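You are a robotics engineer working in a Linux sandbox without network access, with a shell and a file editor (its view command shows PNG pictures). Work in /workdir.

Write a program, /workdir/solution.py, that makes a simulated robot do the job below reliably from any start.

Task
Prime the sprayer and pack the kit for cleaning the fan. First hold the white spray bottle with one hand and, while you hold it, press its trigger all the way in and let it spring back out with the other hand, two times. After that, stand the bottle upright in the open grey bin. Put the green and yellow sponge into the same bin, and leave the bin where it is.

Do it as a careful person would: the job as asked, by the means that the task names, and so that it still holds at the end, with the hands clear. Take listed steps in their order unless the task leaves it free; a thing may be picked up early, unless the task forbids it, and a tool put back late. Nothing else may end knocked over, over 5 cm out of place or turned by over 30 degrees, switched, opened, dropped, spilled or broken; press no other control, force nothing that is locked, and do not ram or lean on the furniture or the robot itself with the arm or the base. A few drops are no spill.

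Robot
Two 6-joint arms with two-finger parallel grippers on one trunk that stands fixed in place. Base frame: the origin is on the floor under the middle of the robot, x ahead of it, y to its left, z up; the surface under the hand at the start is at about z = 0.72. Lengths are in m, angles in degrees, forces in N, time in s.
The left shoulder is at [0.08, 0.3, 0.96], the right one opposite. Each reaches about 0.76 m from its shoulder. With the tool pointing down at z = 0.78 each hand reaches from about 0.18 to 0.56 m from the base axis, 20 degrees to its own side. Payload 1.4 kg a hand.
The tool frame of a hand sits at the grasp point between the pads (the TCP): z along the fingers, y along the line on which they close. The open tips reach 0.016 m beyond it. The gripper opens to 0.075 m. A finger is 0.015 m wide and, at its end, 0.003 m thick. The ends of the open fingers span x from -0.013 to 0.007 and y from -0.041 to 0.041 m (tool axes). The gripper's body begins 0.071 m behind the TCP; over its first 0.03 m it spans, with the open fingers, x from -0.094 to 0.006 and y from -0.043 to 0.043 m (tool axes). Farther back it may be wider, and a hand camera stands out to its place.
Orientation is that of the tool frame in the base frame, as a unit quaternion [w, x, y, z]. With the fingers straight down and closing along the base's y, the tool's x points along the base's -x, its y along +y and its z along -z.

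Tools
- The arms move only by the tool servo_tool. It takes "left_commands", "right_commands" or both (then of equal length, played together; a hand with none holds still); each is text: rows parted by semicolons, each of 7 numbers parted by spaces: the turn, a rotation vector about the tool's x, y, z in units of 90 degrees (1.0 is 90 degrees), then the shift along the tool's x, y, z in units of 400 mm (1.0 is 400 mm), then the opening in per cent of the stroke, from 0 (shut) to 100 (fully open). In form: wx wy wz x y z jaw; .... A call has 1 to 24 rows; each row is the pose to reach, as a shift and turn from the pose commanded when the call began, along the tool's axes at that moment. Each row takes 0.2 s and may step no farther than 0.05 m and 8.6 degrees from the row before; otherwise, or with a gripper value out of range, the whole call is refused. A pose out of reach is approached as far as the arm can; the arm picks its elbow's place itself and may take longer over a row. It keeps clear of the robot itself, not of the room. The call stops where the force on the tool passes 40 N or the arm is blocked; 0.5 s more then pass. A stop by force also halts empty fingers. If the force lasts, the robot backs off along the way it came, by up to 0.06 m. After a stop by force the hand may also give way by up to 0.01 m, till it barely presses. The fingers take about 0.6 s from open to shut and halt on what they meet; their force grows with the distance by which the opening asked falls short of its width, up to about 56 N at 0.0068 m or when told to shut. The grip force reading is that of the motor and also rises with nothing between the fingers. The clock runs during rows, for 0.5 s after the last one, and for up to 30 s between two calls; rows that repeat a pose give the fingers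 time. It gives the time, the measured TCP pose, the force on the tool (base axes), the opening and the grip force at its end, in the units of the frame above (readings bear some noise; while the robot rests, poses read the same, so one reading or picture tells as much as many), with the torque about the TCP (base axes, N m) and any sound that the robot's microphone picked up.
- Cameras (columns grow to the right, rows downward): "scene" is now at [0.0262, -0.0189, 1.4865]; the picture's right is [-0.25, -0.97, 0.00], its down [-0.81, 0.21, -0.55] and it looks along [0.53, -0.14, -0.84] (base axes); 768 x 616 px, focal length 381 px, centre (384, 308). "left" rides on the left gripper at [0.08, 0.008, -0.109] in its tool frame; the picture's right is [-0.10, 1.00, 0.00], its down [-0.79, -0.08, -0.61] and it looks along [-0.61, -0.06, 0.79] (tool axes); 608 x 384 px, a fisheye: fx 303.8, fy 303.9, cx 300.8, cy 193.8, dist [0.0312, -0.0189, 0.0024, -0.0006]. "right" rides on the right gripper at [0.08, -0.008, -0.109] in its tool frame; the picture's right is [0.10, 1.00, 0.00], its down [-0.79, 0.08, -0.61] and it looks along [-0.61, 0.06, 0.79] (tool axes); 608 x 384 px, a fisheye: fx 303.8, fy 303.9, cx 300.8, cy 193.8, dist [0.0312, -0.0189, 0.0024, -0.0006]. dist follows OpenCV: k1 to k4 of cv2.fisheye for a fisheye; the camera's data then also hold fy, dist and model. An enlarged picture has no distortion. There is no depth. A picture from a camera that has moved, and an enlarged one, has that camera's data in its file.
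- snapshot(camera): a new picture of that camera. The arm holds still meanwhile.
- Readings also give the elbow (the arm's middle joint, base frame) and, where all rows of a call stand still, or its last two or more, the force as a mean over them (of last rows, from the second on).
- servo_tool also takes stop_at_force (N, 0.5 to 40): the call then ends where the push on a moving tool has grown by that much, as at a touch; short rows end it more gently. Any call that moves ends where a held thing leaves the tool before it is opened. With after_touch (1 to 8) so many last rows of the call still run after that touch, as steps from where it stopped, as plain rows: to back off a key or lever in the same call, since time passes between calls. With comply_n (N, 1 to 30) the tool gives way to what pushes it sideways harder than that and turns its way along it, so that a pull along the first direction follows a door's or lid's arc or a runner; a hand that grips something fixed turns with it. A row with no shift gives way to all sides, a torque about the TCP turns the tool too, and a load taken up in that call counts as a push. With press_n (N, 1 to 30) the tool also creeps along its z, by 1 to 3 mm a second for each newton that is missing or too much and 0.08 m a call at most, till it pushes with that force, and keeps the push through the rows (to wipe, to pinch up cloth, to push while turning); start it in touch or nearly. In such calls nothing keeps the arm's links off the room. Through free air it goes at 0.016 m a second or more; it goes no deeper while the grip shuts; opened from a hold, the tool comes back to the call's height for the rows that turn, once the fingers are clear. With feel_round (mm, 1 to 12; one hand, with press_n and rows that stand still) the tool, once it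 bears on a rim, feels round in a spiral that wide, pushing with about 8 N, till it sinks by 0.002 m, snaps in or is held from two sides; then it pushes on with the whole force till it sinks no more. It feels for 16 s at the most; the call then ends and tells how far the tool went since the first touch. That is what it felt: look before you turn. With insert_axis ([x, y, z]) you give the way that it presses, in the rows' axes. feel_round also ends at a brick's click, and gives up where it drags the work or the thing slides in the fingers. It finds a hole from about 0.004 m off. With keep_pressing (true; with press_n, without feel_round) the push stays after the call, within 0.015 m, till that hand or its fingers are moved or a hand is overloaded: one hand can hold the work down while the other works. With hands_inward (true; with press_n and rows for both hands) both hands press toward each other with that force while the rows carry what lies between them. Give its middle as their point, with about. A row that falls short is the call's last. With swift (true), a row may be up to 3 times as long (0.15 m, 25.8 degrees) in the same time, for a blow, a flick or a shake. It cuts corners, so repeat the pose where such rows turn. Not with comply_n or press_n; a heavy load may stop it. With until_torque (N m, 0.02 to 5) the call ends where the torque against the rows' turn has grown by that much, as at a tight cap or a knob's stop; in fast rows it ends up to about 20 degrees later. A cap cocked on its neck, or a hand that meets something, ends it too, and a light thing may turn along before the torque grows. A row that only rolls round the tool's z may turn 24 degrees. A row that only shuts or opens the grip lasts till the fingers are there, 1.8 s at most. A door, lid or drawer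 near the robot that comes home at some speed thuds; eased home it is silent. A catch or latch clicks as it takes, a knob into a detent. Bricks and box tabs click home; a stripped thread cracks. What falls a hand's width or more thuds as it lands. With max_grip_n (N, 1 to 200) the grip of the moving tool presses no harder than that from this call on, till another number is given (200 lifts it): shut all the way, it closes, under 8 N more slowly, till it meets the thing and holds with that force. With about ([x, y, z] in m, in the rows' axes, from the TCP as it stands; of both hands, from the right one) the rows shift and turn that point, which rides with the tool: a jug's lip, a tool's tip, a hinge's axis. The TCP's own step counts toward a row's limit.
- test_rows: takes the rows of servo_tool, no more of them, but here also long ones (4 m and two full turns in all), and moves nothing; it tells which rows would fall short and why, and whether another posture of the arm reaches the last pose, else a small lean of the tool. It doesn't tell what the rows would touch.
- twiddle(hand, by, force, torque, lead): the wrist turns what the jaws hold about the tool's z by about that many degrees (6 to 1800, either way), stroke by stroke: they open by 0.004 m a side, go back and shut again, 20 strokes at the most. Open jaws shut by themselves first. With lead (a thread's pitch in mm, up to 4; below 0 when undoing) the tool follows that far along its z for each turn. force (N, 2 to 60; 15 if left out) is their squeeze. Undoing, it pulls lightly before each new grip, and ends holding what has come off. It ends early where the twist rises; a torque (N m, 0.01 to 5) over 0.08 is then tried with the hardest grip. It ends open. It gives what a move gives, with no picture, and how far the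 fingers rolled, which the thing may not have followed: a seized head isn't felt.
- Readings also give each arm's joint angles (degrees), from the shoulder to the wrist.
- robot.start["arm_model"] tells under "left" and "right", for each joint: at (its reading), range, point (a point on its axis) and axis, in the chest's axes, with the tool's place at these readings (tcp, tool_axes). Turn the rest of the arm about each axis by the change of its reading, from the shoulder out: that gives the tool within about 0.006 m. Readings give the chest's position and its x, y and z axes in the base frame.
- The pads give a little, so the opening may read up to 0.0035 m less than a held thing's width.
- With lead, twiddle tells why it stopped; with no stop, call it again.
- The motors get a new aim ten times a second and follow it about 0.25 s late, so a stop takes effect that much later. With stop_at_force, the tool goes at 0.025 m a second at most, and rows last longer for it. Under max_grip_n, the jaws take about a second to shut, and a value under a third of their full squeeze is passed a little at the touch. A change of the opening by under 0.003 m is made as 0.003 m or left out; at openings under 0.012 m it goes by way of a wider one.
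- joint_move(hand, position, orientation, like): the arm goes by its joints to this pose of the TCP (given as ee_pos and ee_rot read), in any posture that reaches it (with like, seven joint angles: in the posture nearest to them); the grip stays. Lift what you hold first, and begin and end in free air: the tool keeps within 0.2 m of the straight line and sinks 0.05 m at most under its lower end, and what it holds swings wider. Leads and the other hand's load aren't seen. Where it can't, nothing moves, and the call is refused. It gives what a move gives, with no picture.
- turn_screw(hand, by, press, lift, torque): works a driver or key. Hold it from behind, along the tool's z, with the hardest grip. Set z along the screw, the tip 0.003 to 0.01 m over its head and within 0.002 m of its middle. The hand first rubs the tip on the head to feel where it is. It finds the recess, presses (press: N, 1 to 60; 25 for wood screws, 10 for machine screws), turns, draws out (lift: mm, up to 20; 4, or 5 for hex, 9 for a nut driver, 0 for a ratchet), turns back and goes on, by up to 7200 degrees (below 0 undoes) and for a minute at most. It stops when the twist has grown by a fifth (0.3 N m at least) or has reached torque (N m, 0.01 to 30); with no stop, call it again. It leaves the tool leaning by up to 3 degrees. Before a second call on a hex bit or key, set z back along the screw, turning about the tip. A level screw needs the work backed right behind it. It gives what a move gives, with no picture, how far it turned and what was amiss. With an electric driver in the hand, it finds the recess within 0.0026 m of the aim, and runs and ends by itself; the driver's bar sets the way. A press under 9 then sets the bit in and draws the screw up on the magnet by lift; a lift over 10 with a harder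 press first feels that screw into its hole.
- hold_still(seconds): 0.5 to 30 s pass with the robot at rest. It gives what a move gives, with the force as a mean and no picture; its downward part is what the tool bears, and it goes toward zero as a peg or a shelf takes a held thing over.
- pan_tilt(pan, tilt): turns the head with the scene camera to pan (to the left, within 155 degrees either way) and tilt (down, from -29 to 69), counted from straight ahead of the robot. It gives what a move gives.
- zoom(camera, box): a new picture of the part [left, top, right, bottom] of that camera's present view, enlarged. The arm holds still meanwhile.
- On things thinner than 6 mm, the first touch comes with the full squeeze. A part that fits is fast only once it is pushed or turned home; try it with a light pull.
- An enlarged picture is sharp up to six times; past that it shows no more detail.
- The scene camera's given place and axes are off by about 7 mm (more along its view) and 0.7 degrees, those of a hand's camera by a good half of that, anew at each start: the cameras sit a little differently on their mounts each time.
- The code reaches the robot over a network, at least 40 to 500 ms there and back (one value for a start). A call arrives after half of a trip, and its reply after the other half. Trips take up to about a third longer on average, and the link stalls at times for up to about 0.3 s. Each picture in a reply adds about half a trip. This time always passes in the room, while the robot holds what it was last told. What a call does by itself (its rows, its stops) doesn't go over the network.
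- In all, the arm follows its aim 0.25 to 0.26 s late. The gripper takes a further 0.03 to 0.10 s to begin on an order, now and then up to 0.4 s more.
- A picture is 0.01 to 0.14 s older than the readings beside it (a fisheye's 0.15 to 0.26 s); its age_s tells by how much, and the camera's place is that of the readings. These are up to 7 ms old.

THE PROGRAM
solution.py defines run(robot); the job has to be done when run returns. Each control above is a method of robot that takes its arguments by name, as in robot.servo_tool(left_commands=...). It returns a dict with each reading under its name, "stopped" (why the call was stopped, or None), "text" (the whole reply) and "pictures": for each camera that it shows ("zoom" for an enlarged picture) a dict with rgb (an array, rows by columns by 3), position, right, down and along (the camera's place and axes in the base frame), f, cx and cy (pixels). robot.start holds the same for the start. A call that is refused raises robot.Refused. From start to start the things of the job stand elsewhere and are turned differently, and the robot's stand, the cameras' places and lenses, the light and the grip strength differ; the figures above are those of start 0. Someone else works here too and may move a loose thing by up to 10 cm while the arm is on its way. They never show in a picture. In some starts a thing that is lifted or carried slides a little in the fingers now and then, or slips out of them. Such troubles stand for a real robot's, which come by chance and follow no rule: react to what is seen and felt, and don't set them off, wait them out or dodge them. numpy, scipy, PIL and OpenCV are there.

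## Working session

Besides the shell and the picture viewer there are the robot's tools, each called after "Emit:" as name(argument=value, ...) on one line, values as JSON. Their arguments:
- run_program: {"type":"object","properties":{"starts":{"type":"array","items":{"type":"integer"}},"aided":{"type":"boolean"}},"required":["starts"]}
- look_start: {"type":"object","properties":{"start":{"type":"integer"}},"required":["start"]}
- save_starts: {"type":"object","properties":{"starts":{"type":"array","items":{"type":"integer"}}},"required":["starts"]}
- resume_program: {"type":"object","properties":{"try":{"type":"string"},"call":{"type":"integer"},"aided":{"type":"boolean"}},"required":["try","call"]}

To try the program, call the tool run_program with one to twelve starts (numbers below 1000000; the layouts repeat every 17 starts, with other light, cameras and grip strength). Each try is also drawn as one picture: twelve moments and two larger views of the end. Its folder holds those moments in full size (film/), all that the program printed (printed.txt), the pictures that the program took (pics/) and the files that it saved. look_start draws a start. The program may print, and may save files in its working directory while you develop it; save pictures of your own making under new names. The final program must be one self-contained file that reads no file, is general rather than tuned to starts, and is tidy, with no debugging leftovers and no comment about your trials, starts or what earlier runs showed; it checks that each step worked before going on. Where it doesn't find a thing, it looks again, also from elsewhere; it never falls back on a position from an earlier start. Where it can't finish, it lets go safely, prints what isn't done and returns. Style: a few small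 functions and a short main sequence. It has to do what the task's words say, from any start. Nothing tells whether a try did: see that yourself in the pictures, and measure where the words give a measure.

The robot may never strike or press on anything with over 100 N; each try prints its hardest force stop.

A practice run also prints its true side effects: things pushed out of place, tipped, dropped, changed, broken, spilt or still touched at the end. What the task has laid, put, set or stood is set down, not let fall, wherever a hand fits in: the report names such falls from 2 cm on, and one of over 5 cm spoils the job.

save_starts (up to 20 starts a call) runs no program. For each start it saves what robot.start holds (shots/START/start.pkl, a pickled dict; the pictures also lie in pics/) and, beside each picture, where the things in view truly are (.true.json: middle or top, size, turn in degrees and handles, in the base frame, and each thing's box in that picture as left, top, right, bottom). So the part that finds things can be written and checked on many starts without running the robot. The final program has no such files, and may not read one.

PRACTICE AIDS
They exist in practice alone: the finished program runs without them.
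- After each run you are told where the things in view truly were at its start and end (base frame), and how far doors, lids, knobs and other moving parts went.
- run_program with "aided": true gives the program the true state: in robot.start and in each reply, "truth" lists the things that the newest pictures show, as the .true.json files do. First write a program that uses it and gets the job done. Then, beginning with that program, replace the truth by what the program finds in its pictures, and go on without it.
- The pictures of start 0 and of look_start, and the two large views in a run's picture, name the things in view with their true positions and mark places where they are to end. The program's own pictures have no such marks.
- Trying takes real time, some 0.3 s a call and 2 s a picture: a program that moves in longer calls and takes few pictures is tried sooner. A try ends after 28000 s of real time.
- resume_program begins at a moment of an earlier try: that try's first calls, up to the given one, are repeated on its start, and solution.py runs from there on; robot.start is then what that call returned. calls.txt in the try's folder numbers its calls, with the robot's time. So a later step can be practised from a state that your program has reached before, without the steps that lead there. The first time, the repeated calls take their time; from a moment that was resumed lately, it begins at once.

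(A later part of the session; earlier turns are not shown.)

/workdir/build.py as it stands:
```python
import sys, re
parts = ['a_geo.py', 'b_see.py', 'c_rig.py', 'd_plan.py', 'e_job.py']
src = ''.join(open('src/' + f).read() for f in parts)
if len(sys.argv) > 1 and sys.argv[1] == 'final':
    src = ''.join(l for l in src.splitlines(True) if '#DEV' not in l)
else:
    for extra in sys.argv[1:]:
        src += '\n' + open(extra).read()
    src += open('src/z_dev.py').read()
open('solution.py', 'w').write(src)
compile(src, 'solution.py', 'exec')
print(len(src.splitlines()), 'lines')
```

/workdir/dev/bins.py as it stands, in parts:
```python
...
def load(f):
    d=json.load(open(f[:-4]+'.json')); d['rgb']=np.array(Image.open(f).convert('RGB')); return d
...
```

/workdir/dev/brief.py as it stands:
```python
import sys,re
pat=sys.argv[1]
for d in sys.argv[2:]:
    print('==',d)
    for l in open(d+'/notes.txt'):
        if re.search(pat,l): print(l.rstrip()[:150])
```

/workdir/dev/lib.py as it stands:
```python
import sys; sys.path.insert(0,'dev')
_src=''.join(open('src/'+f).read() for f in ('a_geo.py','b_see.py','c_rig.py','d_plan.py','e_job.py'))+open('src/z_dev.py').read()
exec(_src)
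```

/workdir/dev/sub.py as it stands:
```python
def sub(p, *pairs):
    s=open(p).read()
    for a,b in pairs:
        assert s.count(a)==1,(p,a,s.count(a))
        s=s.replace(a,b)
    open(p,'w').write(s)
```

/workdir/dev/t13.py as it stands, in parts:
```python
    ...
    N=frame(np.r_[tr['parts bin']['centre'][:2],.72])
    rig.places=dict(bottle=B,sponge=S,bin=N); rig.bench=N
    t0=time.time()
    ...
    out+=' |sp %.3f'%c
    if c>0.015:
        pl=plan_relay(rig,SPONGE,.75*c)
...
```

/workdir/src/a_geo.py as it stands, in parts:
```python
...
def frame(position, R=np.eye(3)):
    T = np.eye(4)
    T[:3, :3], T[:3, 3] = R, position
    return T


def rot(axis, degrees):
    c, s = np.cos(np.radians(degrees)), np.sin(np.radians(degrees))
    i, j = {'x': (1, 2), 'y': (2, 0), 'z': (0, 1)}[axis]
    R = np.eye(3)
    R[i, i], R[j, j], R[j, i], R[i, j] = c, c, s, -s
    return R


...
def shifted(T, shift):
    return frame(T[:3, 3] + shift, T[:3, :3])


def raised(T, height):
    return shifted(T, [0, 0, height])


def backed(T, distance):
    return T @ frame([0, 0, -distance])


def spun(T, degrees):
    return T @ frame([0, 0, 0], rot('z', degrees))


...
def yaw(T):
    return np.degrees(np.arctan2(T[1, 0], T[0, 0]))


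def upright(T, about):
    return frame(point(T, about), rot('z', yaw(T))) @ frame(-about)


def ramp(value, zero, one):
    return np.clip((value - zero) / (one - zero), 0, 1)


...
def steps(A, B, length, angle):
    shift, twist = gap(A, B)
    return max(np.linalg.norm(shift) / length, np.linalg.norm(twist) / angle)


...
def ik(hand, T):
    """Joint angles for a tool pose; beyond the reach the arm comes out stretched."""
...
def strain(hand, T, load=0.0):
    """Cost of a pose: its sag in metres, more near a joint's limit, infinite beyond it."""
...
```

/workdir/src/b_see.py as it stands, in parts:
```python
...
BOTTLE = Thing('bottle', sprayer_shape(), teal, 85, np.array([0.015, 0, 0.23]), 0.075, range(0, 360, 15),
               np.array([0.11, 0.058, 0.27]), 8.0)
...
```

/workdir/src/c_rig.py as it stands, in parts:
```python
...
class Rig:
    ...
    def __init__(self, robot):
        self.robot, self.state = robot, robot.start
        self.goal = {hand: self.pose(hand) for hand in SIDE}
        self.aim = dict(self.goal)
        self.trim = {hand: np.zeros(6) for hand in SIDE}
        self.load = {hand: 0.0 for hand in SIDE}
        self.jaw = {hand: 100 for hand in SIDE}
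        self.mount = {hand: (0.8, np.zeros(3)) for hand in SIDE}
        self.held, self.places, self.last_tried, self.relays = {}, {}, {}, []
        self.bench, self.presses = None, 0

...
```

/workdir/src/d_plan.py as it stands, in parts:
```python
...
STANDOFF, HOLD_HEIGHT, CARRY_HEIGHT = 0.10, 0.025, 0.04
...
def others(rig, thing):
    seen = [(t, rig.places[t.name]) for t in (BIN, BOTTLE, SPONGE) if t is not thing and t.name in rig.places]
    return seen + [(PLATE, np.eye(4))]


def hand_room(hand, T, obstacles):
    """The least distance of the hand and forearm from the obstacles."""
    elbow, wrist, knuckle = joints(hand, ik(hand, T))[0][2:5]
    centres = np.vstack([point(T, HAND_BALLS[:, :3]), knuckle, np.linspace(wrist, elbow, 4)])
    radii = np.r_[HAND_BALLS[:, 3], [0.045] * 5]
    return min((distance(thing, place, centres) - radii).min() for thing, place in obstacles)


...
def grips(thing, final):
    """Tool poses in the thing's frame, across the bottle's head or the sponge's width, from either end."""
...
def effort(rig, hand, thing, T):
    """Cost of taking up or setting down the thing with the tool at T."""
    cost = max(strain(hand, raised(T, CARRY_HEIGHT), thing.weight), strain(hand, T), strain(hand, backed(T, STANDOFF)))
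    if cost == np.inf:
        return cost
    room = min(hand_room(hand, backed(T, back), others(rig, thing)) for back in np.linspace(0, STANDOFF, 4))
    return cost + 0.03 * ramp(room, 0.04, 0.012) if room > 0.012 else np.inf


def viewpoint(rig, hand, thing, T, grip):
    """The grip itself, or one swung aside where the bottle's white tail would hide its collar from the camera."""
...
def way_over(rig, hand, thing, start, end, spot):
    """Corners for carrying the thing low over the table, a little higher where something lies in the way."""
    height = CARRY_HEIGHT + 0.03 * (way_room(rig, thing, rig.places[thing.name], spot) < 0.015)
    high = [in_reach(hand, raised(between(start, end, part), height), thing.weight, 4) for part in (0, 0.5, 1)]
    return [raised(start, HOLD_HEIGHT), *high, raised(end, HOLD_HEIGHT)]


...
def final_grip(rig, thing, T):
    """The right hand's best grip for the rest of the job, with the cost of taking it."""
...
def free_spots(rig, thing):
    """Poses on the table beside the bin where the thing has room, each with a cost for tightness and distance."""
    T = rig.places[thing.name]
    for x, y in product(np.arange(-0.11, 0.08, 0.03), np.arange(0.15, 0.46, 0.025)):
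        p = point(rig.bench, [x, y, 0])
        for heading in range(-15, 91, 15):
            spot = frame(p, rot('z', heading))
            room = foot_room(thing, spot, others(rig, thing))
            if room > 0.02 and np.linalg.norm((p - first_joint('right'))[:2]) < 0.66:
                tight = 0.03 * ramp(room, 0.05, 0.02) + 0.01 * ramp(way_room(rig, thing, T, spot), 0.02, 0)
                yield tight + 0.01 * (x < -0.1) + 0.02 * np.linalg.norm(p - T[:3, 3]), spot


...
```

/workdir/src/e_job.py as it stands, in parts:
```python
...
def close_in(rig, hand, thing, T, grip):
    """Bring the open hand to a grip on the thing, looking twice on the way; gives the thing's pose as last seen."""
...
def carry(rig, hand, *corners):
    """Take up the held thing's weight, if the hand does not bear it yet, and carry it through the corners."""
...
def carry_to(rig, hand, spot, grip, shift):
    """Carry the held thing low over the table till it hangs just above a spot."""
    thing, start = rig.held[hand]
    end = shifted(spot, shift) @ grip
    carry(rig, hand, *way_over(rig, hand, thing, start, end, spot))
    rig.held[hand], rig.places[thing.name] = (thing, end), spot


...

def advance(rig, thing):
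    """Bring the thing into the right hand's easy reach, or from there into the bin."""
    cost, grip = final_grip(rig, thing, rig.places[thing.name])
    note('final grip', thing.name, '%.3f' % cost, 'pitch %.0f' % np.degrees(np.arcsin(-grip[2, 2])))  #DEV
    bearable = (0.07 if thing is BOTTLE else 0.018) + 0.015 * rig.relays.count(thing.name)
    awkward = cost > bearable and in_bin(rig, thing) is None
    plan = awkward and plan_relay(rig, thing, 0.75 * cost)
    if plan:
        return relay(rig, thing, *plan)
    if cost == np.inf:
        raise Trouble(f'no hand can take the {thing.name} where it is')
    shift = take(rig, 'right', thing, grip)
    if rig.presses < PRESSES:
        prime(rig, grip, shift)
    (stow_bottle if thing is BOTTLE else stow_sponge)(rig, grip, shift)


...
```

Emit:
run_program(starts=[19,24,25,21], aided=true)

```text
start 19: the program ran to its end; ended at 320 s after 190 calls; force stops 0; side effects: none; picture: runs/031_start19/film.png
truly, at the start (base frame, m): spray bottle middle [0.37, 0.361, 0.855], turned 100.0 degrees; spray bottle trigger middle [0.377, 0.324, 0.945], turned to -0.0 degrees (shut 0.0, open 20.0); parts bin middle [0.399, -0.14, 0.784], turned -90.0 degrees; sponge middle [0.31, 0.106, 0.736]; pivot nut middle [0.6, 0.221, 0.723], turned -70.0 degrees; pivot bolt middle [0.583, 0.189, 0.725], turned -93.0 degrees; speed knob middle [0.576, 0.15, 0.737], turned -50.0 degrees; swing cord toggle middle [0.661, -0.1, 0.725], turned -98.0 degrees; cross-head screwdriver middle [0.725, -0.044, 0.733], turned 93.0 degrees; mains cord middle [0.7, -0.079, 0.732]; front guard middle [0.793, 0.229, 0.93], turned 18.0 degrees; fan rotor middle [0.815, 0.228, 0.899], turned to 0.0 degrees (shut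 0.0, open 360.0)
truly, at the end (base frame, m): spray bottle middle [0.454, -0.134, 0.862], turned 179.0 degrees; spray bottle trigger middle [0.483, -0.135, 0.954], turned to -0.0 degrees (shut 0.0, open 20.0); parts bin middle [0.401, -0.139, 0.782], turned -90.0 degrees; sponge middle [0.35, -0.14, 0.74]
truly, parts that move: spray bottle trigger turns from 0 (shut) to 20 (open) degrees: -0 at the start, -0 to 20 on the way, -0 at the end; fan rotor turns from 0 (shut) to 360 (open) degrees: 0 at the start, 0 to 0 on the way, 0 at the end; clamp screw turns from 0 (shut) to 1440 (open) degrees: 720 at the start, 720 to 720 on the way, 720 at the end; swivel neck turns from -40 (shut) to 40 (open) degrees: -24.6 at the start, -24.6 to -24.6 on the way, -24.6 at the end
Done: the sprayer is primed and stands in the bin with the sponge.

start 24: the program ran to its end; ended at 247 s after 144 calls; force stops 0; side effects: none; picture: runs/031_start24/film.png
truly, at the start (base frame, m): spray bottle middle [0.547, 0.263, 0.855], turned 46.0 degrees; spray bottle trigger middle [0.522, 0.237, 0.945], turned to -0.0 degrees (shut 0.0, open 20.0); parts bin middle [0.549, -0.14, 0.784], turned -90.0 degrees; sponge middle [0.545, 0.121, 0.736]; pivot bolt middle [0.733, 0.189, 0.725], turned -93.0 degrees; speed knob middle [0.726, 0.15, 0.737], turned -50.0 degrees
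truly, at the end (base frame, m): spray bottle middle [0.588, -0.158, 0.859], turned 4.0 degrees; spray bottle trigger middle [0.551, -0.162, 0.95], turned to -0.0 degrees (shut 0.0, open 20.0); parts bin middle [0.548, -0.142, 0.783], turned -89.0 degrees; sponge middle [0.499, -0.123, 0.741]
truly, parts that move: spray bottle trigger turns from 0 (shut) to 20 (open) degrees: -0 at the start, -0 to 20 on the way, -0 at the end; fan rotor turns from 0 (shut) to 360 (open) degrees: 0 at the start, 0 to 0 on the way, 0 at the end
Done: the sprayer is primed and stands in the bin with the sponge.

start 25: the program ran to its end; ended at 245 s after 142 calls; force stops 0; side effects: none; picture: runs/031_start25/film.png
truly, at the start (base frame, m): spray bottle middle [0.511, 0.343, 0.855], turned 68.0 degrees; spray bottle trigger middle [0.497, 0.309, 0.945], turned to -0.0 degrees (shut 0.0, open 20.0); parts bin middle [0.449, -0.19, 0.784], turned -90.0 degrees; sponge middle [0.352, 0.034, 0.736]; swing cord toggle middle [0.711, -0.15, 0.725], turned -98.0 degrees; pivot bolt middle [0.633, 0.139, 0.725], turned -93.0 degrees; pivot nut middle [0.65, 0.171, 0.723], turned -70.0 degrees; speed knob middle [0.626, 0.1, 0.737], turned -50.0 degrees; cross-head screwdriver middle [0.775, -0.094, 0.733], turned 93.0 degrees; mains cord middle [0.75, -0.129, 0.732]
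truly, at the end (base frame, m): spray bottle middle [0.492, -0.176, 0.861], turned -180.0 degrees; spray bottle trigger middle [0.526, -0.176, 0.952], turned to -0.0 degrees (shut 0.0, open 20.0); parts bin middle [0.45, -0.191, 0.783], turned -89.0 degrees; sponge middle [0.394, -0.192, 0.741]
truly, parts that move: spray bottle trigger turns from 0 (shut) to 20 (open) degrees: -0 at the start, -0 to 20 on the way, -0 at the end; fan rotor turns from 0 (shut) to 360 (open) degrees: 0 at the start, 0 to 0 on the way, 0 at the end; clamp screw turns from 0 (shut) to 1440 (open) degrees: 720 at the start, 720 to 720 on the way, 720 at the end
Done: the sprayer is primed and stands in the bin with the sponge.

start 21: the program ran to its end; ended at 271 s after 143 calls; force stops 0; side effects: none; picture: runs/031_start21/film.png
truly, at the start (base frame, m): spray bottle middle [0.463, 0.221, 0.855], turned 86.0 degrees; spray bottle trigger middle [0.46, 0.184, 0.945], turned to -0.0 degrees (shut 0.0, open 20.0); parts bin middle [0.449, -0.24, 0.784], turned -90.0 degrees; sponge middle [0.361, 0.074, 0.736]; swing cord toggle middle [0.711, -0.2, 0.725], turned -98.0 degrees; cross-head screwdriver middle [0.775, -0.144, 0.733], turned 93.0 degrees; mains cord middle [0.75, -0.179, 0.732]; pivot nut middle [0.65, 0.121, 0.723], turned -70.0 degrees; pivot bolt middle [0.633, 0.089, 0.725], turned -93.0 degrees; speed knob middle [0.626, 0.05, 0.737], turned -50.0 degrees
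truly, at the end (base frame, m): spray bottle middle [0.497, -0.02, 0.855], turned 88.0 degrees; spray bottle trigger middle [0.496, -0.057, 0.945], turned to -0.0 degrees (shut 0.0, open 20.0); parts bin middle [0.449, -0.24, 0.784], turned -90.0 degrees; sponge middle [0.361, 0.074, 0.736]
truly, parts that move: spray bottle trigger turns from 0 (shut) to 20 (open) degrees: -0 at the start, -0 to -0 on the way, -0 at the end; fan rotor turns from 0 (shut) to 360 (open) degrees: 0 at the start, 0 to 0 on the way, 0 at the end; clamp screw turns from 0 (shut) to 1440 (open) degrees: 720 at the start, 720 to 720 on the way, 720 at the end
Not done: the sprayer is not primed, the bottle is not seen in the bin, the sponge is not seen in the bin (last trouble: the right arm cannot go that way).
```

```bash
cd /workdir; cut -c1-170 runs/031_start21/notes.txt | grep -v 'locate \(bin\|sponge\)' | head -70; python dev/brief.py 'TROUBLE|STOP|RESYNC|relay|check bin|CLING' runs/031_start{19,24,25}
```

```text
  5.5 mount left [-3.2  3.  -1.5] 0.90
 11.0 mount right [-1.2 -3.7  1.3] 0.93
 11.0 locate bottle [0.465 0.227] -97 0.81 vs truth [1. 1. 0.] -3
 11.0 final grip bottle inf pitch 30
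 11.0 relay bottle left pitch 40 twist 24 [ 0.487 -0.014] -90
 27.8 mount left [-2.9  2.6 -1.4] 0.95
 27.8 sight left bottle [ 11. -20.  -3.] [ 0.3 -1.7  3.5] 0.91 vs truth [ 12. -19.  -3.] 1
 30.1 sight left bottle [-4.  3.  5.] [ 0.5 -2.4  1.3] 0.91 vs truth [  8. -16.   3.] 2
 35.7 close left [0.471 0.211 0.975] err [ 1. -0. -0.] lead 5 w 0.0751 0.1
 37.6 shut left [0.47  0.209 0.975] err [-0. -2. -1.] lead 5 w 0.024 59.2
 37.6       truth bottle [0.471, 0.215, 0.855] [0.72, 0.99] tilt 0 yaw -70 trig -0.0
 43.5 carried left [ 0.493 -0.031  1.003] err [-0. -1.  2.] lead 52 w 0.0238 58.5
 43.5       truth bottle [0.496, -0.02, 0.871] [0.735, 1.006] tilt 0 yaw -92 trig -0.0
 47.1 down left [ 0.492 -0.029  0.983] err [-2.  1. 12.] lead 12 w 0.0238 59.0
 47.1       truth bottle [0.496, -0.02, 0.855] [0.72, 0.99] tilt 0 yaw -92 trig -0.0
 49.0 open left [ 0.492 -0.03   0.985] err [-1.  1.  1.] lead 2 w 0.0748 0.2
 49.0       truth bottle [0.497, -0.02, 0.855] [0.72, 0.99] tilt 0 yaw -92 trig -0.0
 56.5 locate bottle [ 0.5   -0.015] -93 0.83 vs truth [ 3. -1.  0.] -1
 56.5 final grip bottle 0.055 pitch 45
 63.9 mount right [-1.1 -2.5  0.7] 0.94
 63.9 sight right bottle [ 7. 31.  4.] [4.6 1.1 4.3] 0.91 vs truth [ 9. 30.  4.] 3
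 63.9 TROUBLE the right arm cannot go that way
 73.1 locate bottle [ 0.5   -0.015] -93 0.83 vs truth [ 3. -1.  0.] -1
 73.1 final grip bottle 0.055 pitch 45
 80.5 mount right [-1.  -2.2  1. ] 0.95
 80.5 sight right bottle [ 7. 32.  4.] [4.6 1.1 4.3] 0.92 vs truth [10. 31.  4.] 3
 80.5 TROUBLE the right arm cannot go that way
 89.6 locate bottle [ 0.5   -0.015] -93 0.83 vs truth [ 3. -1.  0.] -1
 89.6 final grip bottle 0.055 pitch 45
 97.0 sight right bottle [ 7. 30.  6.] [5.  1.4 4.7] 0.92 vs truth [10. 29.  6.] 4
 97.0 TROUBLE the right arm cannot go that way
106.1 locate bottle [ 0.5   -0.015] -93 0.83 vs truth [ 3. -1.  0.] -1
106.1 final grip bottle 0.055 pitch 45
113.7 sight right bottle [ 7. 30.  6.] [4.4 1.2 4.1] 0.91 vs truth [10. 29.  6.] 3
113.7 TROUBLE the right arm cannot go that way
122.8 locate bottle [ 0.5   -0.015] -93 0.82 vs truth [ 3. -1.  0.] -1
122.8 final grip bottle 0.055 pitch 45
130.2 sight right bottle [ 8. 30.  7.] [4.8 1.4 4.6] 0.91 vs truth [10. 29.  7.] 3
130.2 TROUBLE the right arm cannot go that way
139.2 locate bottle [ 0.5   -0.015] -93 0.83 vs truth [ 3. -1.  0.] -1
139.2 final grip bottle 0.055 pitch 45
146.9 sight right bottle [ 7. 29.  5.] [4.8 1.4 4.6] 0.92 vs truth [ 9. 29.  5.] 3
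146.9 TROUBLE the right arm cannot go that way
155.9 locate bottle [ 0.5   -0.015] -93 0.83 vs truth [ 3. -1.  0.] -1
155.9 final grip bottle 0.055 pitch 45
163.4 sight right bottle [ 7. 29.  6.] [4.4 1.5 4.6] 0.92 vs truth [ 9. 28.  6.] 3
163.4 TROUBLE the right arm cannot go that way
172.6 locate bottle [ 0.5   -0.015] -93 0.83 vs truth [ 3. -1.  0.] -1
172.6 final grip bottle 0.055 pitch 45
180.0 sight right bottle [ 7. 29.  6.] [4.7 1.5 4.2] 0.91 vs truth [10. 28.  6.] 3
180.0 TROUBLE the right arm cannot go that way
189.0 locate bottle [ 0.5   -0.015] -93 0.83 vs truth [ 3. -1.  0.] -1
189.0 final grip bottle 0.055 pitch 45
196.4 sight right bottle [ 7. 30.  5.] [4.6 1.2 4.2] 0.91 vs truth [10. 29.  5.] 3
196.4 TROUBLE the right arm cannot go that way
205.4 locate bottle [ 0.5   -0.015] -93 0.83 vs truth [ 3. -1.  0.] -1
205.4 final grip bottle 0.055 pitch 45
212.9 sight right bottle [ 7. 29.  6.] [4.8 1.5 4.3] 0.92 vs truth [10. 28.  6.] 3
212.9 TROUBLE the right arm cannot go that way
222.0 locate bottle [ 0.5   -0.015] -93 0.83 vs truth [ 3. -1.  0.] -1
222.0 final grip bottle 0.055 pitch 45
229.4 sight right bottle [ 7. 30.  5.] [4.5 1.  4.2] 0.91 vs truth [10. 29.  5.] 3
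229.4 TROUBLE the right arm cannot go that way
238.4 locate bottle [ 0.5   -0.015] -93 0.83 vs truth [ 3. -1.  0.] -1
238.4 final grip bottle 0.055 pitch 45
245.8 sight right bottle [ 7. 31.  4.] [4.5 1.  4.2] 0.91 vs truth [10. 31.  4.] 3
245.8 TROUBLE the right arm cannot go that way
254.8 locate bottle [ 0.5   -0.015] -93 0.83 vs truth [ 3. -1.  0.] -1
254.8 final grip bottle 0.055 pitch 45
262.3 sight right bottle [ 7. 30.  6.] [4.3 1.  3.9] 0.91 vs truth [10. 29.  6.] 3
== runs/031_start19
 10.5 relay bottle left pitch 45 twist -34 [0.453 0.06 ] 90
 28.1 TROUBLE the bottle may have been moved
 35.7 relay bottle left pitch 45 twist -34 [0.453 0.06 ] 90
 93.2 TROUBLE the bottle may have been moved
123.0 STOP right stopped in row 9 (right hand): the held thing left the tool; the commanded pose is now the measured one
123.0 TROUBLE stopped in row 9 (right hand): the held thing left the tool; the commanded pose is now the measured one
188.2 check bin [1. 0. 0.] [0. 0. 1.] 0.86
208.5 relay sponge right pitch 75 twist 0 [0.332 0.158] 60
== runs/031_start24
 10.8 relay bottle left pitch 45 twist 0 [0.458 0.014] 180
111.0 check bin [1. 5. 0.] [0. 0. 3.] 0.74
130.5 relay sponge left pitch 55 twist 0 [0.517 0.114] 45
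== runs/031_start25
 10.7 relay bottle left pitch 40 twist 0 [0.487 0.026] 90
113.0 check bin [1. 0. 0.] [0. 0. 1.] 0.84
133.3 relay sponge left pitch 85 twist 0 [0.368 0.076] 60
```

```bash
cd /workdir; python - <<'E'
exec(open('/workdir/dev/lib.py').read())
K=pickle.load(open('runs/031_start21/looks.pkl','rb'))
h,n,pic,T,seen,tr,pose,_=K[2]
class R: pass
rig=R(); rig.places=dict(bottle=T,sponge=frame([.359,.074,.72],rot('z',66)),bin=frame([.449,-.238,.72])); rig.bench=rig.places['bin']
S=upright(seen,BOTTLE.centre)
for P in (T,S):
  print('--',P[:3,3],yaw(P))
  for g in grips(BOTTLE,True):
    print(ik('right',P@g).round(), ik('right',backed(P@g,.1)).round(), '%.3f'%effort(rig,'right',BOTTLE,P@g))
c,g=final_grip(rig,BOTTLE,T); v=viewpoint(rig,'right',BOTTLE,T,g); print(ik('right',backed(T@v,.1)).round(),ik('right',pose).round(),ik('right',backed(S@v,.06)).round())
E
```

```text
-- [ 0.5   -0.015  0.72 ] -93.23340266711875
[ 42.  74.  14. 143. -37. 154.] [ 47.  72.  14. 147. -33. 158.] inf
[ 42.  73.  14. 139. -36. 150.] [ 47.  70.  14. 144. -32. 154.] inf
[ 41.  71.  14. 135. -33. 146.] [ 46.  68.  14. 140. -30. 151.] inf
[ 40.  70.  14. 131. -31. 143.] [ 45.  66.  14. 137. -28. 147.] inf
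[ 21.  34.  75.  36.  52. -49.] [ 10.  31.  66.  61.  57. -65.] 0.055
[ 22.  36.  68.  44.  48. -51.] [ 12.  34.  59.  67.  52. -64.] 0.053
[ 23.  39.  62.  51.  43. -52.] [ 14.  37.  49.  74.  47. -64.] 0.051
[ 25.  42.  54.  59.  39. -53.] [ 17.  42.  36.  83.  42. -63.] 0.055
-- [0.506 0.016 0.724] -88.91677282980417
[ 45.  74.  14. 142. -39. 152.] [ 50.  72.  14. 147. -35. 156.] inf
[ 44.  73.  14. 138. -37. 148.] [ 49.  70.  14. 143. -33. 153.] inf
[ 43.  71.  14. 134. -35. 144.] [ 48.  68.  14. 139. -32. 149.] inf
[ 42.  70.  14. 130. -32. 141.] [ 47.  66.  14. 136. -30. 145.] inf
[ 23.  42.  61.  44.  53. -51.] [ 13.  40.  50.  69.  58. -66.] 0.056
[ 25.  44.  54.  52.  49. -53.] [ 15.  44.  39.  77.  53. -66.] 0.060
[ 26.  48.  45.  61.  44. -54.] [ 17.  56.  14.  92.  47. -66.] inf
[ 27.  54.  32.  70.  39. -55.] [ 19.  55.  14.  94.  42. -65.] inf
[ 17.  42.  36.  83.  42. -63.] [ 16.  42.  36.  82.  41. -63.] [ 23.  58.  14.  88.  41. -61.]
```

```bash
cd /workdir; python - <<'E'
exec(open('dev/sub.py').read())
sub('src/c_rig.py',
('''        self.held, self.places, self.last_tried, self.relays = {}, {}, {}, []
''','''        self.held, self.places, self.tried, self.relays = {}, {}, [], []
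'''))
sub('src/d_plan.py',
('''    """Cost of taking up or setting down the thing with the tool at T."""
    cost = max(strain(hand, raised(T, CARRY_HEIGHT), thing.weight), strain(hand, T), strain(hand, backed(T, STANDOFF)))
    if cost == np.inf:
        return cost
    room = min(hand_room(hand, backed(T, back), others(rig, thing)) for back in np.linspace(0, STANDOFF, 4))
''','''    """Cost of taking up or setting down the thing with the tool at T; more where that was tried in vain."""
    cost = max(strain(hand, raised(T, CARRY_HEIGHT), thing.weight), strain(hand, T), strain(hand, backed(T, STANDOFF)))
    if cost == np.inf:
        return cost
    cost += 0.01 * ramp(min(ik(hand, pose)[2] for pose in (T, backed(T, STANDOFF))), 55, 30)
    cost += 0.012 * sum(ramp(steps(T, pose, 0.05, 15), 1, 0) for side, pose in rig.tried if side == hand)
    room = min(hand_room(hand, backed(T, back), others(rig, thing)) for back in np.linspace(0, STANDOFF, 4))
'''))
sub('src/e_job.py',
('''    T = rig.places[thing.name]
    shift = (close_in(rig, hand, thing, T, spun(np.eye(4), twist) @ grip) - T)[:3, 3]
    seen_twice = np.linalg.norm(T[:3, 3] - rig.last_tried.get(thing.name, 0)) < 0.01
    rig.last_tried[thing.name] = T[:3, 3]
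''','''    T, askew = rig.places[thing.name], spun(np.eye(4), twist) @ grip
    seen_twice = any(np.linalg.norm((pose - T)[:2, 3]) < 0.01 for _, pose in rig.tried)
    rig.tried.append((hand, T @ askew))
    shift = (close_in(rig, hand, thing, T, askew) - T)[:3, 3]
'''),
('''    end = shifted(spot, shift) @ grip
    carry(rig, hand, *way_over(rig, hand, thing, start, end, spot))
''','''    end = shifted(spot, shift) @ grip
    carry(rig, hand, *way_over(rig, hand, thing, start, end, spot))
    rig.tried.append((hand, spot @ grip))
'''),
('''            advance(rig, thing)
        except''','''            advance(rig, thing)
            rig.tried.clear()
        except'''))
E
sed -i 's/rig.bench=N$/rig.bench=N; rig.tried=[]/' dev/t13.py; sed -i 's/if c>0.015/if c>0.018/' dev/t13.py; python build.py; (python dev/t13.py 0 > /tmp/a0 & python dev/t13.py 1 > /tmp/a1; wait); sort -n /tmp/a0 /tmp/a1
```

```text
1119 lines
 0 inf l p35 tw  0 0.073|[-0.08  0.4 ]   90 0.057 p40 |prime [ 0.589 -0.14 ] 60 0.060 [-44. 116.  14.] stow 0.072 clear 0.032 |sp inf l p55 0.000 [-0.08   0.225] -15 0.000 15s
 1 inf l p45 tw  0 0.064|[-0.08  0.35]  -90 0.057 p40 |prime [0.469 0.06 ] -90 0.056 [-62. 149.  62.] stow 0.073 clear 0.032 |sp 0.000 6s
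 2 inf l p45 tw 34 0.029|[0.04  0.225]  -90 0.057 p45 |prime [0.439 0.035] -90 0.050 [-69. 146.  69.] stow 0.059 clear 0.023 |sp inf r p85 0.005 [-0.08  0.25] -120 0.010 10s
 3 inf l p30 tw 12 0.071|[-0.08  0.4 ]   90 0.057 p40 |prime [ 0.619 -0.09 ] 45 0.074 [-26. 115. -19.] stow 0.076 clear 0.032 |sp 0.003 8s
 4 inf l p45 tw 24 0.036|[-0.08   0.175]  -15 0.037 p45 |prime [ 0.459 -0.04 ] 90 0.043 [-69. 135.  69.] stow 0.058 clear 0.030 |sp 0.000 10s
 5 inf l p45 tw  0 0.059|[-0.11  0.35] -165 0.084 p30 |prime [ 0.609 -0.015] -120 0.080 [-32. 131.   2.] stow 0.087 clear 0.029 |sp inf l p55 0.000 [-0.08   0.225] 165 0.000 3s
 6 0.082 l p45 tw  0 0.039|[-0.08  0.2 ]  180 0.044 p45 |prime [ 0.519 -0.065] -105 0.051 [-58. 131.  43.] stow 0.058 clear 0.026 |sp 0.004 7s
 7 inf l p45 tw  0 0.047|[-0.08  0.15]  180 0.059 p40 |prime [0.469 0.01 ] -90 0.051 [-66. 138.  66.] stow 0.072 clear 0.011 |sp inf l p55 0.000 [-0.02   0.225] 30 0.000 5s
 8 inf l p35 tw  0 0.042|[0.04 0.2 ]   90 0.055 p40 |prime [0.489 0.01 ] 90 0.052 [-60. 143.  60.] stow 0.065 clear 0.030 |sp inf l p75 0.000 [-0.08   0.225] 45 0.000 13s
 9 inf l p45 tw 24 0.033|[-0.08  0.3 ] -165 0.061 p40 |prime [0.519 0.035] -105 0.064 [-48. 150.  33.] stow 0.072 clear 0.026 |sp inf l p85 0.011 [-0.05  0.2 ] 30 0.000 9s
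10 inf l p45 tw  0 0.045|[-0.08   0.325] -150 0.076 p40 |prime [0.469 0.135] -150 0.077 [ 14. 154. -74.] stow 0.081 clear 0.032 |sp 0.020 r p55 0.019 [-0.05  0.2 ] -15 0.000 6s
11 inf l p45 tw  0 0.053|[-0.08  0.35]   15 0.060 p45 |prime [ 0.569 -0.065] 60 0.061 [-38. 133.   8.] stow 0.066 clear 0.029 |sp 0.000 4s
12 0.077 l p40 tw 24 0.042|[-0.08  0.35]  180 0.057 p40 |prime [ 0.539 -0.04 ] -105 0.057 [-53. 133.  38.] stow 0.067 clear 0.031 |sp inf l p65 0.000 [-0.08  0.2 ] 165 0.000 11s
13 inf l p45 tw  0 0.039|[-0.08   0.325]    0 0.045 p45 |prime [ 0.519 -0.09 ] 75 0.049 [-57. 131.  42.] stow 0.058 clear 0.031 |sp 0.027 l p55 0.000 [-0.08   0.275] 60 0.000 18s
14 0.071 l p45 tw-12 0.040|[-0.08  0.3 ]  180 0.046 p45 |prime [ 0.519 -0.04 ] -105 0.053 [-56. 136.  41.] stow 0.059 clear 0.031 |sp inf l p55 0.000 [-0.08   0.275] -120 0.000 13s
15 0.081 l p45 tw  0 0.052|[-0.08   0.325]  180 0.047 p45 |prime [0.369 0.06 ] -165 0.053 [  5. 164. -80.] stow 0.058 clear 0.032 |sp 0.000 7s
16 0.088 l p40 tw-12 0.048|[-0.08  0.45]   15 0.061 p40 |prime [ 0.519 -0.09 ] 75 0.051 [-57. 131.  42.] stow 0.063 clear 0.031 |sp 0.028 l p75 0.000 [-0.08  0.3 ] -120 0.000 16s
```

Emit:
run_program(starts=[21,29,30,31,32,33,34,35,36,37,38,39], aided=true)

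```text
start 21: the program ran to its end; ended at 257 s after 151 calls; force stops 0; side effects: none; picture: runs/032_start21/film.png
truly, at the start (base frame, m): spray bottle middle [0.463, 0.221, 0.855], turned 86.0 degrees; spray bottle trigger middle [0.46, 0.184, 0.945], turned to -0.0 degrees (shut 0.0, open 20.0); parts bin middle [0.449, -0.24, 0.784], turned -90.0 degrees; sponge middle [0.361, 0.074, 0.736]; swing cord toggle middle [0.711, -0.2, 0.725], turned -98.0 degrees; cross-head screwdriver middle [0.775, -0.144, 0.733], turned 93.0 degrees; mains cord middle [0.75, -0.179, 0.732]; pivot nut middle [0.65, 0.121, 0.723], turned -70.0 degrees; pivot bolt middle [0.633, 0.089, 0.725], turned -93.0 degrees; speed knob middle [0.626, 0.05, 0.737], turned -50.0 degrees
truly, at the end (base frame, m): spray bottle middle [0.488, -0.222, 0.859], turned 173.0 degrees; spray bottle trigger middle [0.524, -0.227, 0.949], turned to -0.0 degrees (shut 0.0, open 20.0); parts bin middle [0.446, -0.236, 0.782], turned -93.0 degrees; sponge middle [0.383, -0.224, 0.74]
truly, parts that move: spray bottle trigger turns from 0 (shut) to 20 (open) degrees: -0 at the start, -0 to 20 on the way, -0 at the end; fan rotor turns from 0 (shut) to 360 (open) degrees: 0 at the start, 0 to 0 on the way, 0 at the end
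Done: the sprayer is primed and stands in the bin with the sponge.

start 29: the program ran to its end; ended at 267 s after 144 calls; force stops 0; side effects: none; picture: runs/032_start29/film.png
truly, at the start (base frame, m): spray bottle middle [0.489, 0.132, 0.855], turned -107.0 degrees; spray bottle trigger middle [0.499, 0.168, 0.945], turned to -0.0 degrees (shut 0.0, open 20.0); parts bin middle [0.499, -0.24, 0.784], turned -90.0 degrees; sponge middle [0.42, -0.036, 0.736]; pivot nut middle [0.7, 0.121, 0.723], turned -70.0 degrees; pivot bolt middle [0.683, 0.089, 0.725], turned -93.0 degrees; speed knob middle [0.676, 0.05, 0.737], turned -50.0 degrees; cross-head screwdriver middle [0.825, -0.144, 0.733], turned 93.0 degrees; mains cord middle [0.8, -0.179, 0.732]
truly, at the end (base frame, m): spray bottle middle [0.539, -0.248, 0.861], turned 1.0 degrees; spray bottle trigger middle [0.499, -0.25, 0.949], turned to -0.0 degrees (shut 0.0, open 20.0); parts bin middle [0.5, -0.24, 0.783], turned -90.0 degrees; sponge middle [0.44, -0.238, 0.741]
truly, parts that move: spray bottle trigger turns from 0 (shut) to 20 (open) degrees: -0 at the start, -0 to 20 on the way, -0 at the end; fan rotor turns from 0 (shut) to 360 (open) degrees: 0 at the start, 0 to 0 on the way, 0 at the end; clamp screw turns from 0 (shut) to 1440 (open) degrees: 720 at the start, 720 to 720 on the way, 720 at the end
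Done: the sprayer is primed and stands in the bin with the sponge.

start 30: the program ran to its end; ended at 294 s after 141 calls; force stops 0; side effects: none; picture: runs/032_start30/film.png
truly, at the start (base frame, m): spray bottle middle [0.412, 0.256, 0.855], turned 132.0 degrees; spray bottle trigger middle [0.436, 0.229, 0.945], turned to -0.0 degrees (shut 0.0, open 20.0); parts bin middle [0.449, -0.29, 0.784], turned -90.0 degrees; sponge middle [0.334, -0.118, 0.736]; pivot nut middle [0.65, 0.071, 0.723], turned -70.0 degrees; pivot bolt middle [0.633, 0.039, 0.725], turned -93.0 degrees; speed knob middle [0.626, 0.0, 0.737], turned -50.0 degrees; cross-head screwdriver middle [0.775, -0.194, 0.733], turned 93.0 degrees; mains cord middle [0.75, -0.229, 0.732]; front guard middle [0.843, 0.079, 0.93], turned 18.0 degrees; fan rotor middle [0.865, 0.078, 0.899], turned to 0.0 degrees (shut 0.0, open 360.0)
truly, at the end (base frame, m): spray bottle middle [0.474, -0.28, 0.859], turned 0.0 degrees; spray bottle trigger middle [0.438, -0.28, 0.949], turned to -0.0 degrees (shut 0.0, open 20.0); parts bin middle [0.442, -0.286, 0.782], turned -90.0 degrees; sponge middle [0.378, -0.274, 0.742]
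truly, parts that move: spray bottle trigger turns from 0 (shut) to 20 (open) degrees: -0 at the start, -0 to 20 on the way, -0 at the end; fan rotor turns from 0 (shut) to 360 (open) degrees: 0 at the start, 0 to 0 on the way, 0 at the end; clamp screw turns from 0 (shut) to 1440 (open) degrees: 720 at the start, 720 to 720 on the way, 720 at the end
Done: the sprayer is primed and stands in the bin with the sponge.

start 31: the program ran to its end; ended at 272 s after 159 calls; force stops 0; side effects: none; picture: runs/032_start31/film.png
truly, at the start (base frame, m): spray bottle middle [0.464, 0.108, 0.855], turned 46.0 degrees; spray bottle trigger middle [0.439, 0.082, 0.945], turned to -0.0 degrees (shut 0.0, open 20.0); parts bin middle [0.449, -0.24, 0.784], turned -90.0 degrees; sponge middle [0.318, -0.081, 0.736]; pivot nut middle [0.65, 0.121, 0.723], turned -70.0 degrees; pivot bolt middle [0.633, 0.089, 0.725], turned -93.0 degrees; speed knob middle [0.626, 0.05, 0.737], turned -50.0 degrees; cross-head screwdriver middle [0.775, -0.144, 0.733], turned 93.0 degrees; mains cord middle [0.75, -0.179, 0.732]
truly, at the end (base frame, m): spray bottle middle [0.491, -0.231, 0.86], turned -180.0 degrees; spray bottle trigger middle [0.526, -0.231, 0.951], turned to -0.0 degrees (shut 0.0, open 20.0); parts bin middle [0.449, -0.24, 0.783], turned -89.0 degrees; sponge middle [0.391, -0.241, 0.741]
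truly, parts that move: spray bottle trigger turns from 0 (shut) to 20 (open) degrees: -0 at the start, -0 to 20 on the way, -0 at the end; fan rotor turns from 0 (shut) to 360 (open) degrees: 0 at the start, 0 to 0 on the way, 0 at the end
Done: the sprayer is primed and stands in the bin with the sponge.

start 32: the program ran to its end; ended at 249 s after 136 calls; force stops 0; side effects: none; picture: runs/032_start32/film.png
truly, at the start (base frame, m): spray bottle middle [0.47, 0.154, 0.855], turned 8.0 degrees; spray bottle trigger middle [0.433, 0.148, 0.945], turned to -0.0 degrees (shut 0.0, open 20.0); parts bin middle [0.449, -0.24, 0.784], turned -90.0 degrees; sponge middle [0.469, -0.042, 0.736]; pivot nut middle [0.65, 0.121, 0.723], turned -70.0 degrees; pivot bolt middle [0.633, 0.089, 0.725], turned -93.0 degrees; speed knob middle [0.626, 0.05, 0.737], turned -50.0 degrees; cross-head screwdriver middle [0.775, -0.144, 0.733], turned 93.0 degrees; mains cord middle [0.75, -0.179, 0.732]
truly, at the end (base frame, m): spray bottle middle [0.484, -0.242, 0.859], turned 2.0 degrees; spray bottle trigger middle [0.447, -0.244, 0.95], turned to -0.0 degrees (shut 0.0, open 20.0); parts bin middle [0.45, -0.24, 0.783], turned -90.0 degrees; sponge middle [0.386, -0.237, 0.741]
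truly, parts that move: spray bottle trigger turns from 0 (shut) to 20 (open) degrees: -0 at the start, -0 to 20 on the way, -0 at the end; fan rotor turns from 0 (shut) to 360 (open) degrees: 0 at the start, 0 to 0 on the way, 0 at the end
Done: the sprayer is primed and stands in the bin with the sponge.

start 33: the program ran to its end; ended at 251 s after 147 calls; force stops 0; side effects: none; picture: runs/032_start33/film.png
truly, at the start (base frame, m): spray bottle middle [0.534, 0.121, 0.855], turned -134.0 degrees; spray bottle trigger middle [0.559, 0.147, 0.945], turned to -0.0 degrees (shut 0.0, open 20.0); parts bin middle [0.449, -0.29, 0.784], turned -90.0 degrees; sponge middle [0.375, 0.022, 0.736]; cross-head screwdriver middle [0.775, -0.194, 0.733], turned 93.0 degrees; pivot nut middle [0.65, 0.071, 0.723], turned -70.0 degrees; pivot bolt middle [0.633, 0.039, 0.725], turned -93.0 degrees; mains cord middle [0.75, -0.229, 0.732]; speed knob middle [0.626, 0.0, 0.737], turned -50.0 degrees
truly, at the end (base frame, m): spray bottle middle [0.494, -0.293, 0.862], turned 179.0 degrees; spray bottle trigger middle [0.525, -0.296, 0.954], turned to -0.0 degrees (shut 0.0, open 20.0); parts bin middle [0.45, -0.29, 0.783], turned -90.0 degrees; sponge middle [0.398, -0.291, 0.741]
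truly, parts that move: spray bottle trigger turns from 0 (shut) to 20 (open) degrees: -0 at the start, -0 to 20 on the way, -0 at the end; fan rotor turns from 0 (shut) to 360 (open) degrees: 0 at the start, 0 to 0 on the way, 0 at the end; clamp screw turns from 0 (shut) to 1440 (open) degrees: 720 at the start, 720 to 720 on the way, 720 at the end
Done: the sprayer is primed and stands in the bin with the sponge.

start 34: the program ran to its end; ended at 251 s after 153 calls; force stops 0; side effects: none; picture: runs/032_start34/film.png
truly, at the start (base frame, m): spray bottle middle [0.621, 0.105, 0.855], turned 15.0 degrees; spray bottle trigger middle [0.585, 0.096, 0.945], turned to -0.0 degrees (shut 0.0, open 20.0); parts bin middle [0.549, -0.34, 0.784], turned -90.0 degrees; sponge middle [0.431, -0.112, 0.736]; speed knob middle [0.726, -0.05, 0.737], turned -50.0 degrees
truly, at the end (base frame, m): spray bottle middle [0.591, -0.317, 0.859], turned 179.0 degrees; spray bottle trigger middle [0.628, -0.318, 0.949], turned to -0.0 degrees (shut 0.0, open 20.0); parts bin middle [0.545, -0.337, 0.782], turned -91.0 degrees; sponge middle [0.486, -0.309, 0.74]
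truly, parts that move: spray bottle trigger turns from 0 (shut) to 20 (open) degrees: -0 at the start, -0 to 20 on the way, -0 at the end; fan rotor turns from 0 (shut) to 360 (open) degrees: 0 at the start, 0 to 0 on the way, 0 at the end; light switch rocker turns from -7 (shut) to 7 (open) degrees: 7 at the start, 7 to 7 on the way, 7 at the end; clamp screw turns from 0 (shut) to 1440 (open) degrees: 720 at the start, 720 to 720 on the way, 720 at the end
Done: the sprayer is primed and stands in the bin with the sponge.

start 35: the program ran to its end; ended at 295 s after 175 calls; force stops 0; side effects: none; picture: runs/032_start35/film.png
truly, at the start (base frame, m): spray bottle middle [0.55, 0.149, 0.855], turned 161.0 degrees; spray bottle trigger middle [0.585, 0.137, 0.945], turned to -0.0 degrees (shut 0.0, open 20.0); parts bin middle [0.549, -0.29, 0.784], turned -90.0 degrees; sponge middle [0.524, -0.109, 0.736]
truly, at the end (base frame, m): spray bottle middle [0.585, -0.292, 0.86], turned -3.0 degrees; spray bottle trigger middle [0.548, -0.29, 0.95], turned to -0.0 degrees (shut 0.0, open 20.0); parts bin middle [0.55, -0.29, 0.783], turned -90.0 degrees; sponge middle [0.487, -0.29, 0.741]
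truly, parts that move: spray bottle trigger turns from 0 (shut) to 20 (open) degrees: -0 at the start, -0 to 20 on the way, -0 at the end; fan rotor turns from 0 (shut) to 360 (open) degrees: 0 at the start, 0 to 0 on the way, 0 at the end; light switch rocker turns from -7 (shut) to 7 (open) degrees: 7 at the start, 7 to 7 on the way, 7 at the end
Done: the sprayer is primed and stands in the bin with the sponge.

start 36: the program ran to its end; ended at 258 s after 143 calls; force stops 0; side effects: none; picture: runs/032_start36/film.png
truly, at the start (base frame, m): spray bottle middle [0.37, 0.361, 0.855], turned 100.0 degrees; spray bottle trigger middle [0.377, 0.324, 0.945], turned to -0.0 degrees (shut 0.0, open 20.0); parts bin middle [0.399, -0.14, 0.784], turned -90.0 degrees; sponge middle [0.31, 0.106, 0.736]; pivot nut middle [0.6, 0.221, 0.723], turned -70.0 degrees; pivot bolt middle [0.583, 0.189, 0.725], turned -93.0 degrees; speed knob middle [0.576, 0.15, 0.737], turned -50.0 degrees; swing cord toggle middle [0.661, -0.1, 0.725], turned -98.0 degrees; cross-head screwdriver middle [0.725, -0.044, 0.733], turned 93.0 degrees; mains cord middle [0.7, -0.079, 0.732]; front guard middle [0.793, 0.229, 0.93], turned 18.0 degrees; fan rotor middle [0.815, 0.228, 0.899], turned to 0.0 degrees (shut 0.0, open 360.0)
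truly, at the end (base frame, m): spray bottle middle [0.451, -0.134, 0.862], turned 180.0 degrees; spray bottle trigger middle [0.481, -0.136, 0.955], turned to -0.0 degrees (shut 0.0, open 20.0); parts bin middle [0.4, -0.141, 0.783], turned -89.0 degrees; sponge middle [0.343, -0.144, 0.741]
truly, parts that move: spray bottle trigger turns from 0 (shut) to 20 (open) degrees: -0 at the start, -0 to 20 on the way, -0 at the end; fan rotor turns from 0 (shut) to 360 (open) degrees: 0 at the start, 0 to 0 on the way, 0 at the end; clamp screw turns from 0 (shut) to 1440 (open) degrees: 720 at the start, 720 to 720 on the way, 720 at the end
Done: the sprayer is primed and stands in the bin with the sponge.

start 37: the program ran to its end; ended at 243 s after 129 calls; force stops 0; side effects: none; picture: runs/032_start37/film.png
truly, at the start (base frame, m): spray bottle middle [0.57, 0.006, 0.855], turned -83.0 degrees; spray bottle trigger middle [0.565, 0.043, 0.945], turned to -0.0 degrees (shut 0.0, open 20.0); parts bin middle [0.549, -0.34, 0.784], turned -90.0 degrees; sponge middle [0.471, -0.113, 0.736]; speed knob middle [0.726, -0.05, 0.737], turned -50.0 degrees
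truly, at the end (base frame, m): spray bottle middle [0.587, -0.334, 0.859], turned 178.0 degrees; spray bottle trigger middle [0.624, -0.335, 0.949], turned to -0.0 degrees (shut 0.0, open 20.0); parts bin middle [0.549, -0.336, 0.782], turned -92.0 degrees; sponge middle [0.485, -0.326, 0.74]
truly, parts that move: spray bottle trigger turns from 0 (shut) to 20 (open) degrees: -0 at the start, -0 to 20 on the way, -0 at the end; fan rotor turns from 0 (shut) to 360 (open) degrees: 0 at the start, 0 to 0 on the way, 0 at the end; light switch rocker turns from -7 (shut) to 7 (open) degrees: 7 at the start, 7 to 7 on the way, 7 at the end; clamp screw turns from 0 (shut) to 1440 (open) degrees: 720 at the start, 720 to 720 on the way, 720 at the end
Done: the sprayer is primed and stands in the bin with the sponge.

start 38: the program ran to its end; ended at 203 s after 123 calls; force stops 0; side effects: none; picture: runs/032_start38/film.png
truly, at the start (base frame, m): spray bottle middle [0.463, 0.221, 0.855], turned 86.0 degrees; spray bottle trigger middle [0.46, 0.184, 0.945], turned to -0.0 degrees (shut 0.0, open 20.0); parts bin middle [0.449, -0.24, 0.784], turned -90.0 degrees; sponge middle [0.361, 0.074, 0.736]; swing cord toggle middle [0.711, -0.2, 0.725], turned -98.0 degrees; cross-head screwdriver middle [0.775, -0.144, 0.733], turned 93.0 degrees; mains cord middle [0.75, -0.179, 0.732]; pivot nut middle [0.65, 0.121, 0.723], turned -70.0 degrees; pivot bolt middle [0.633, 0.089, 0.725], turned -93.0 degrees; speed knob middle [0.626, 0.05, 0.737], turned -50.0 degrees
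truly, at the end (base frame, m): spray bottle middle [0.489, -0.209, 0.859], turned 172.0 degrees; spray bottle trigger middle [0.525, -0.214, 0.949], turned to -0.0 degrees (shut 0.0, open 20.0); parts bin middle [0.444, -0.23, 0.782], turned -94.0 degrees; sponge middle [0.387, -0.226, 0.74]
truly, parts that move: spray bottle trigger turns from 0 (shut) to 20 (open) degrees: -0 at the start, -0 to 20 on the way, -0 at the end; fan rotor turns from 0 (shut) to 360 (open) degrees: 0 at the start, 0 to 0 on the way, 0 at the end; clamp screw turns from 0 (shut) to 1440 (open) degrees: 720 at the start, 720 to 720 on the way, 720 at the end; swivel neck turns from -40 (shut) to 40 (open) degrees: -24.6 at the start, -24.6 to -24.6 on the way, -24.6 at the end
Done: the sprayer is primed and stands in the bin with the sponge.

start 39: the program ran to its end; ended at 228 s after 145 calls; force stops 0; side effects: none; picture: runs/032_start39/film.png
truly, at the start (base frame, m): spray bottle middle [0.567, 0.289, 0.855], turned 27.0 degrees; spray bottle trigger middle [0.534, 0.272, 0.945], turned to -0.0 degrees (shut 0.0, open 20.0); parts bin middle [0.599, -0.19, 0.784], turned -90.0 degrees; sponge middle [0.502, 0.03, 0.736]
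truly, at the end (base frame, m): spray bottle middle [0.629, -0.208, 0.861], turned -2.0 degrees; spray bottle trigger middle [0.593, -0.211, 0.951], turned to -0.0 degrees (shut 0.0, open 20.0); parts bin middle [0.596, -0.191, 0.785], turned -89.0 degrees; sponge middle [0.532, -0.21, 0.742]
truly, parts that move: spray bottle trigger turns from 0 (shut) to 20 (open) degrees: -0 at the start, -0 to 20 on the way, -0 at the end; clamp screw turns from 0 (shut) to 1440 (open) degrees: 720 at the start, 720 to 720 on the way, 720 at the end
Done: the sprayer is primed and stands in the bin with the sponge.
```

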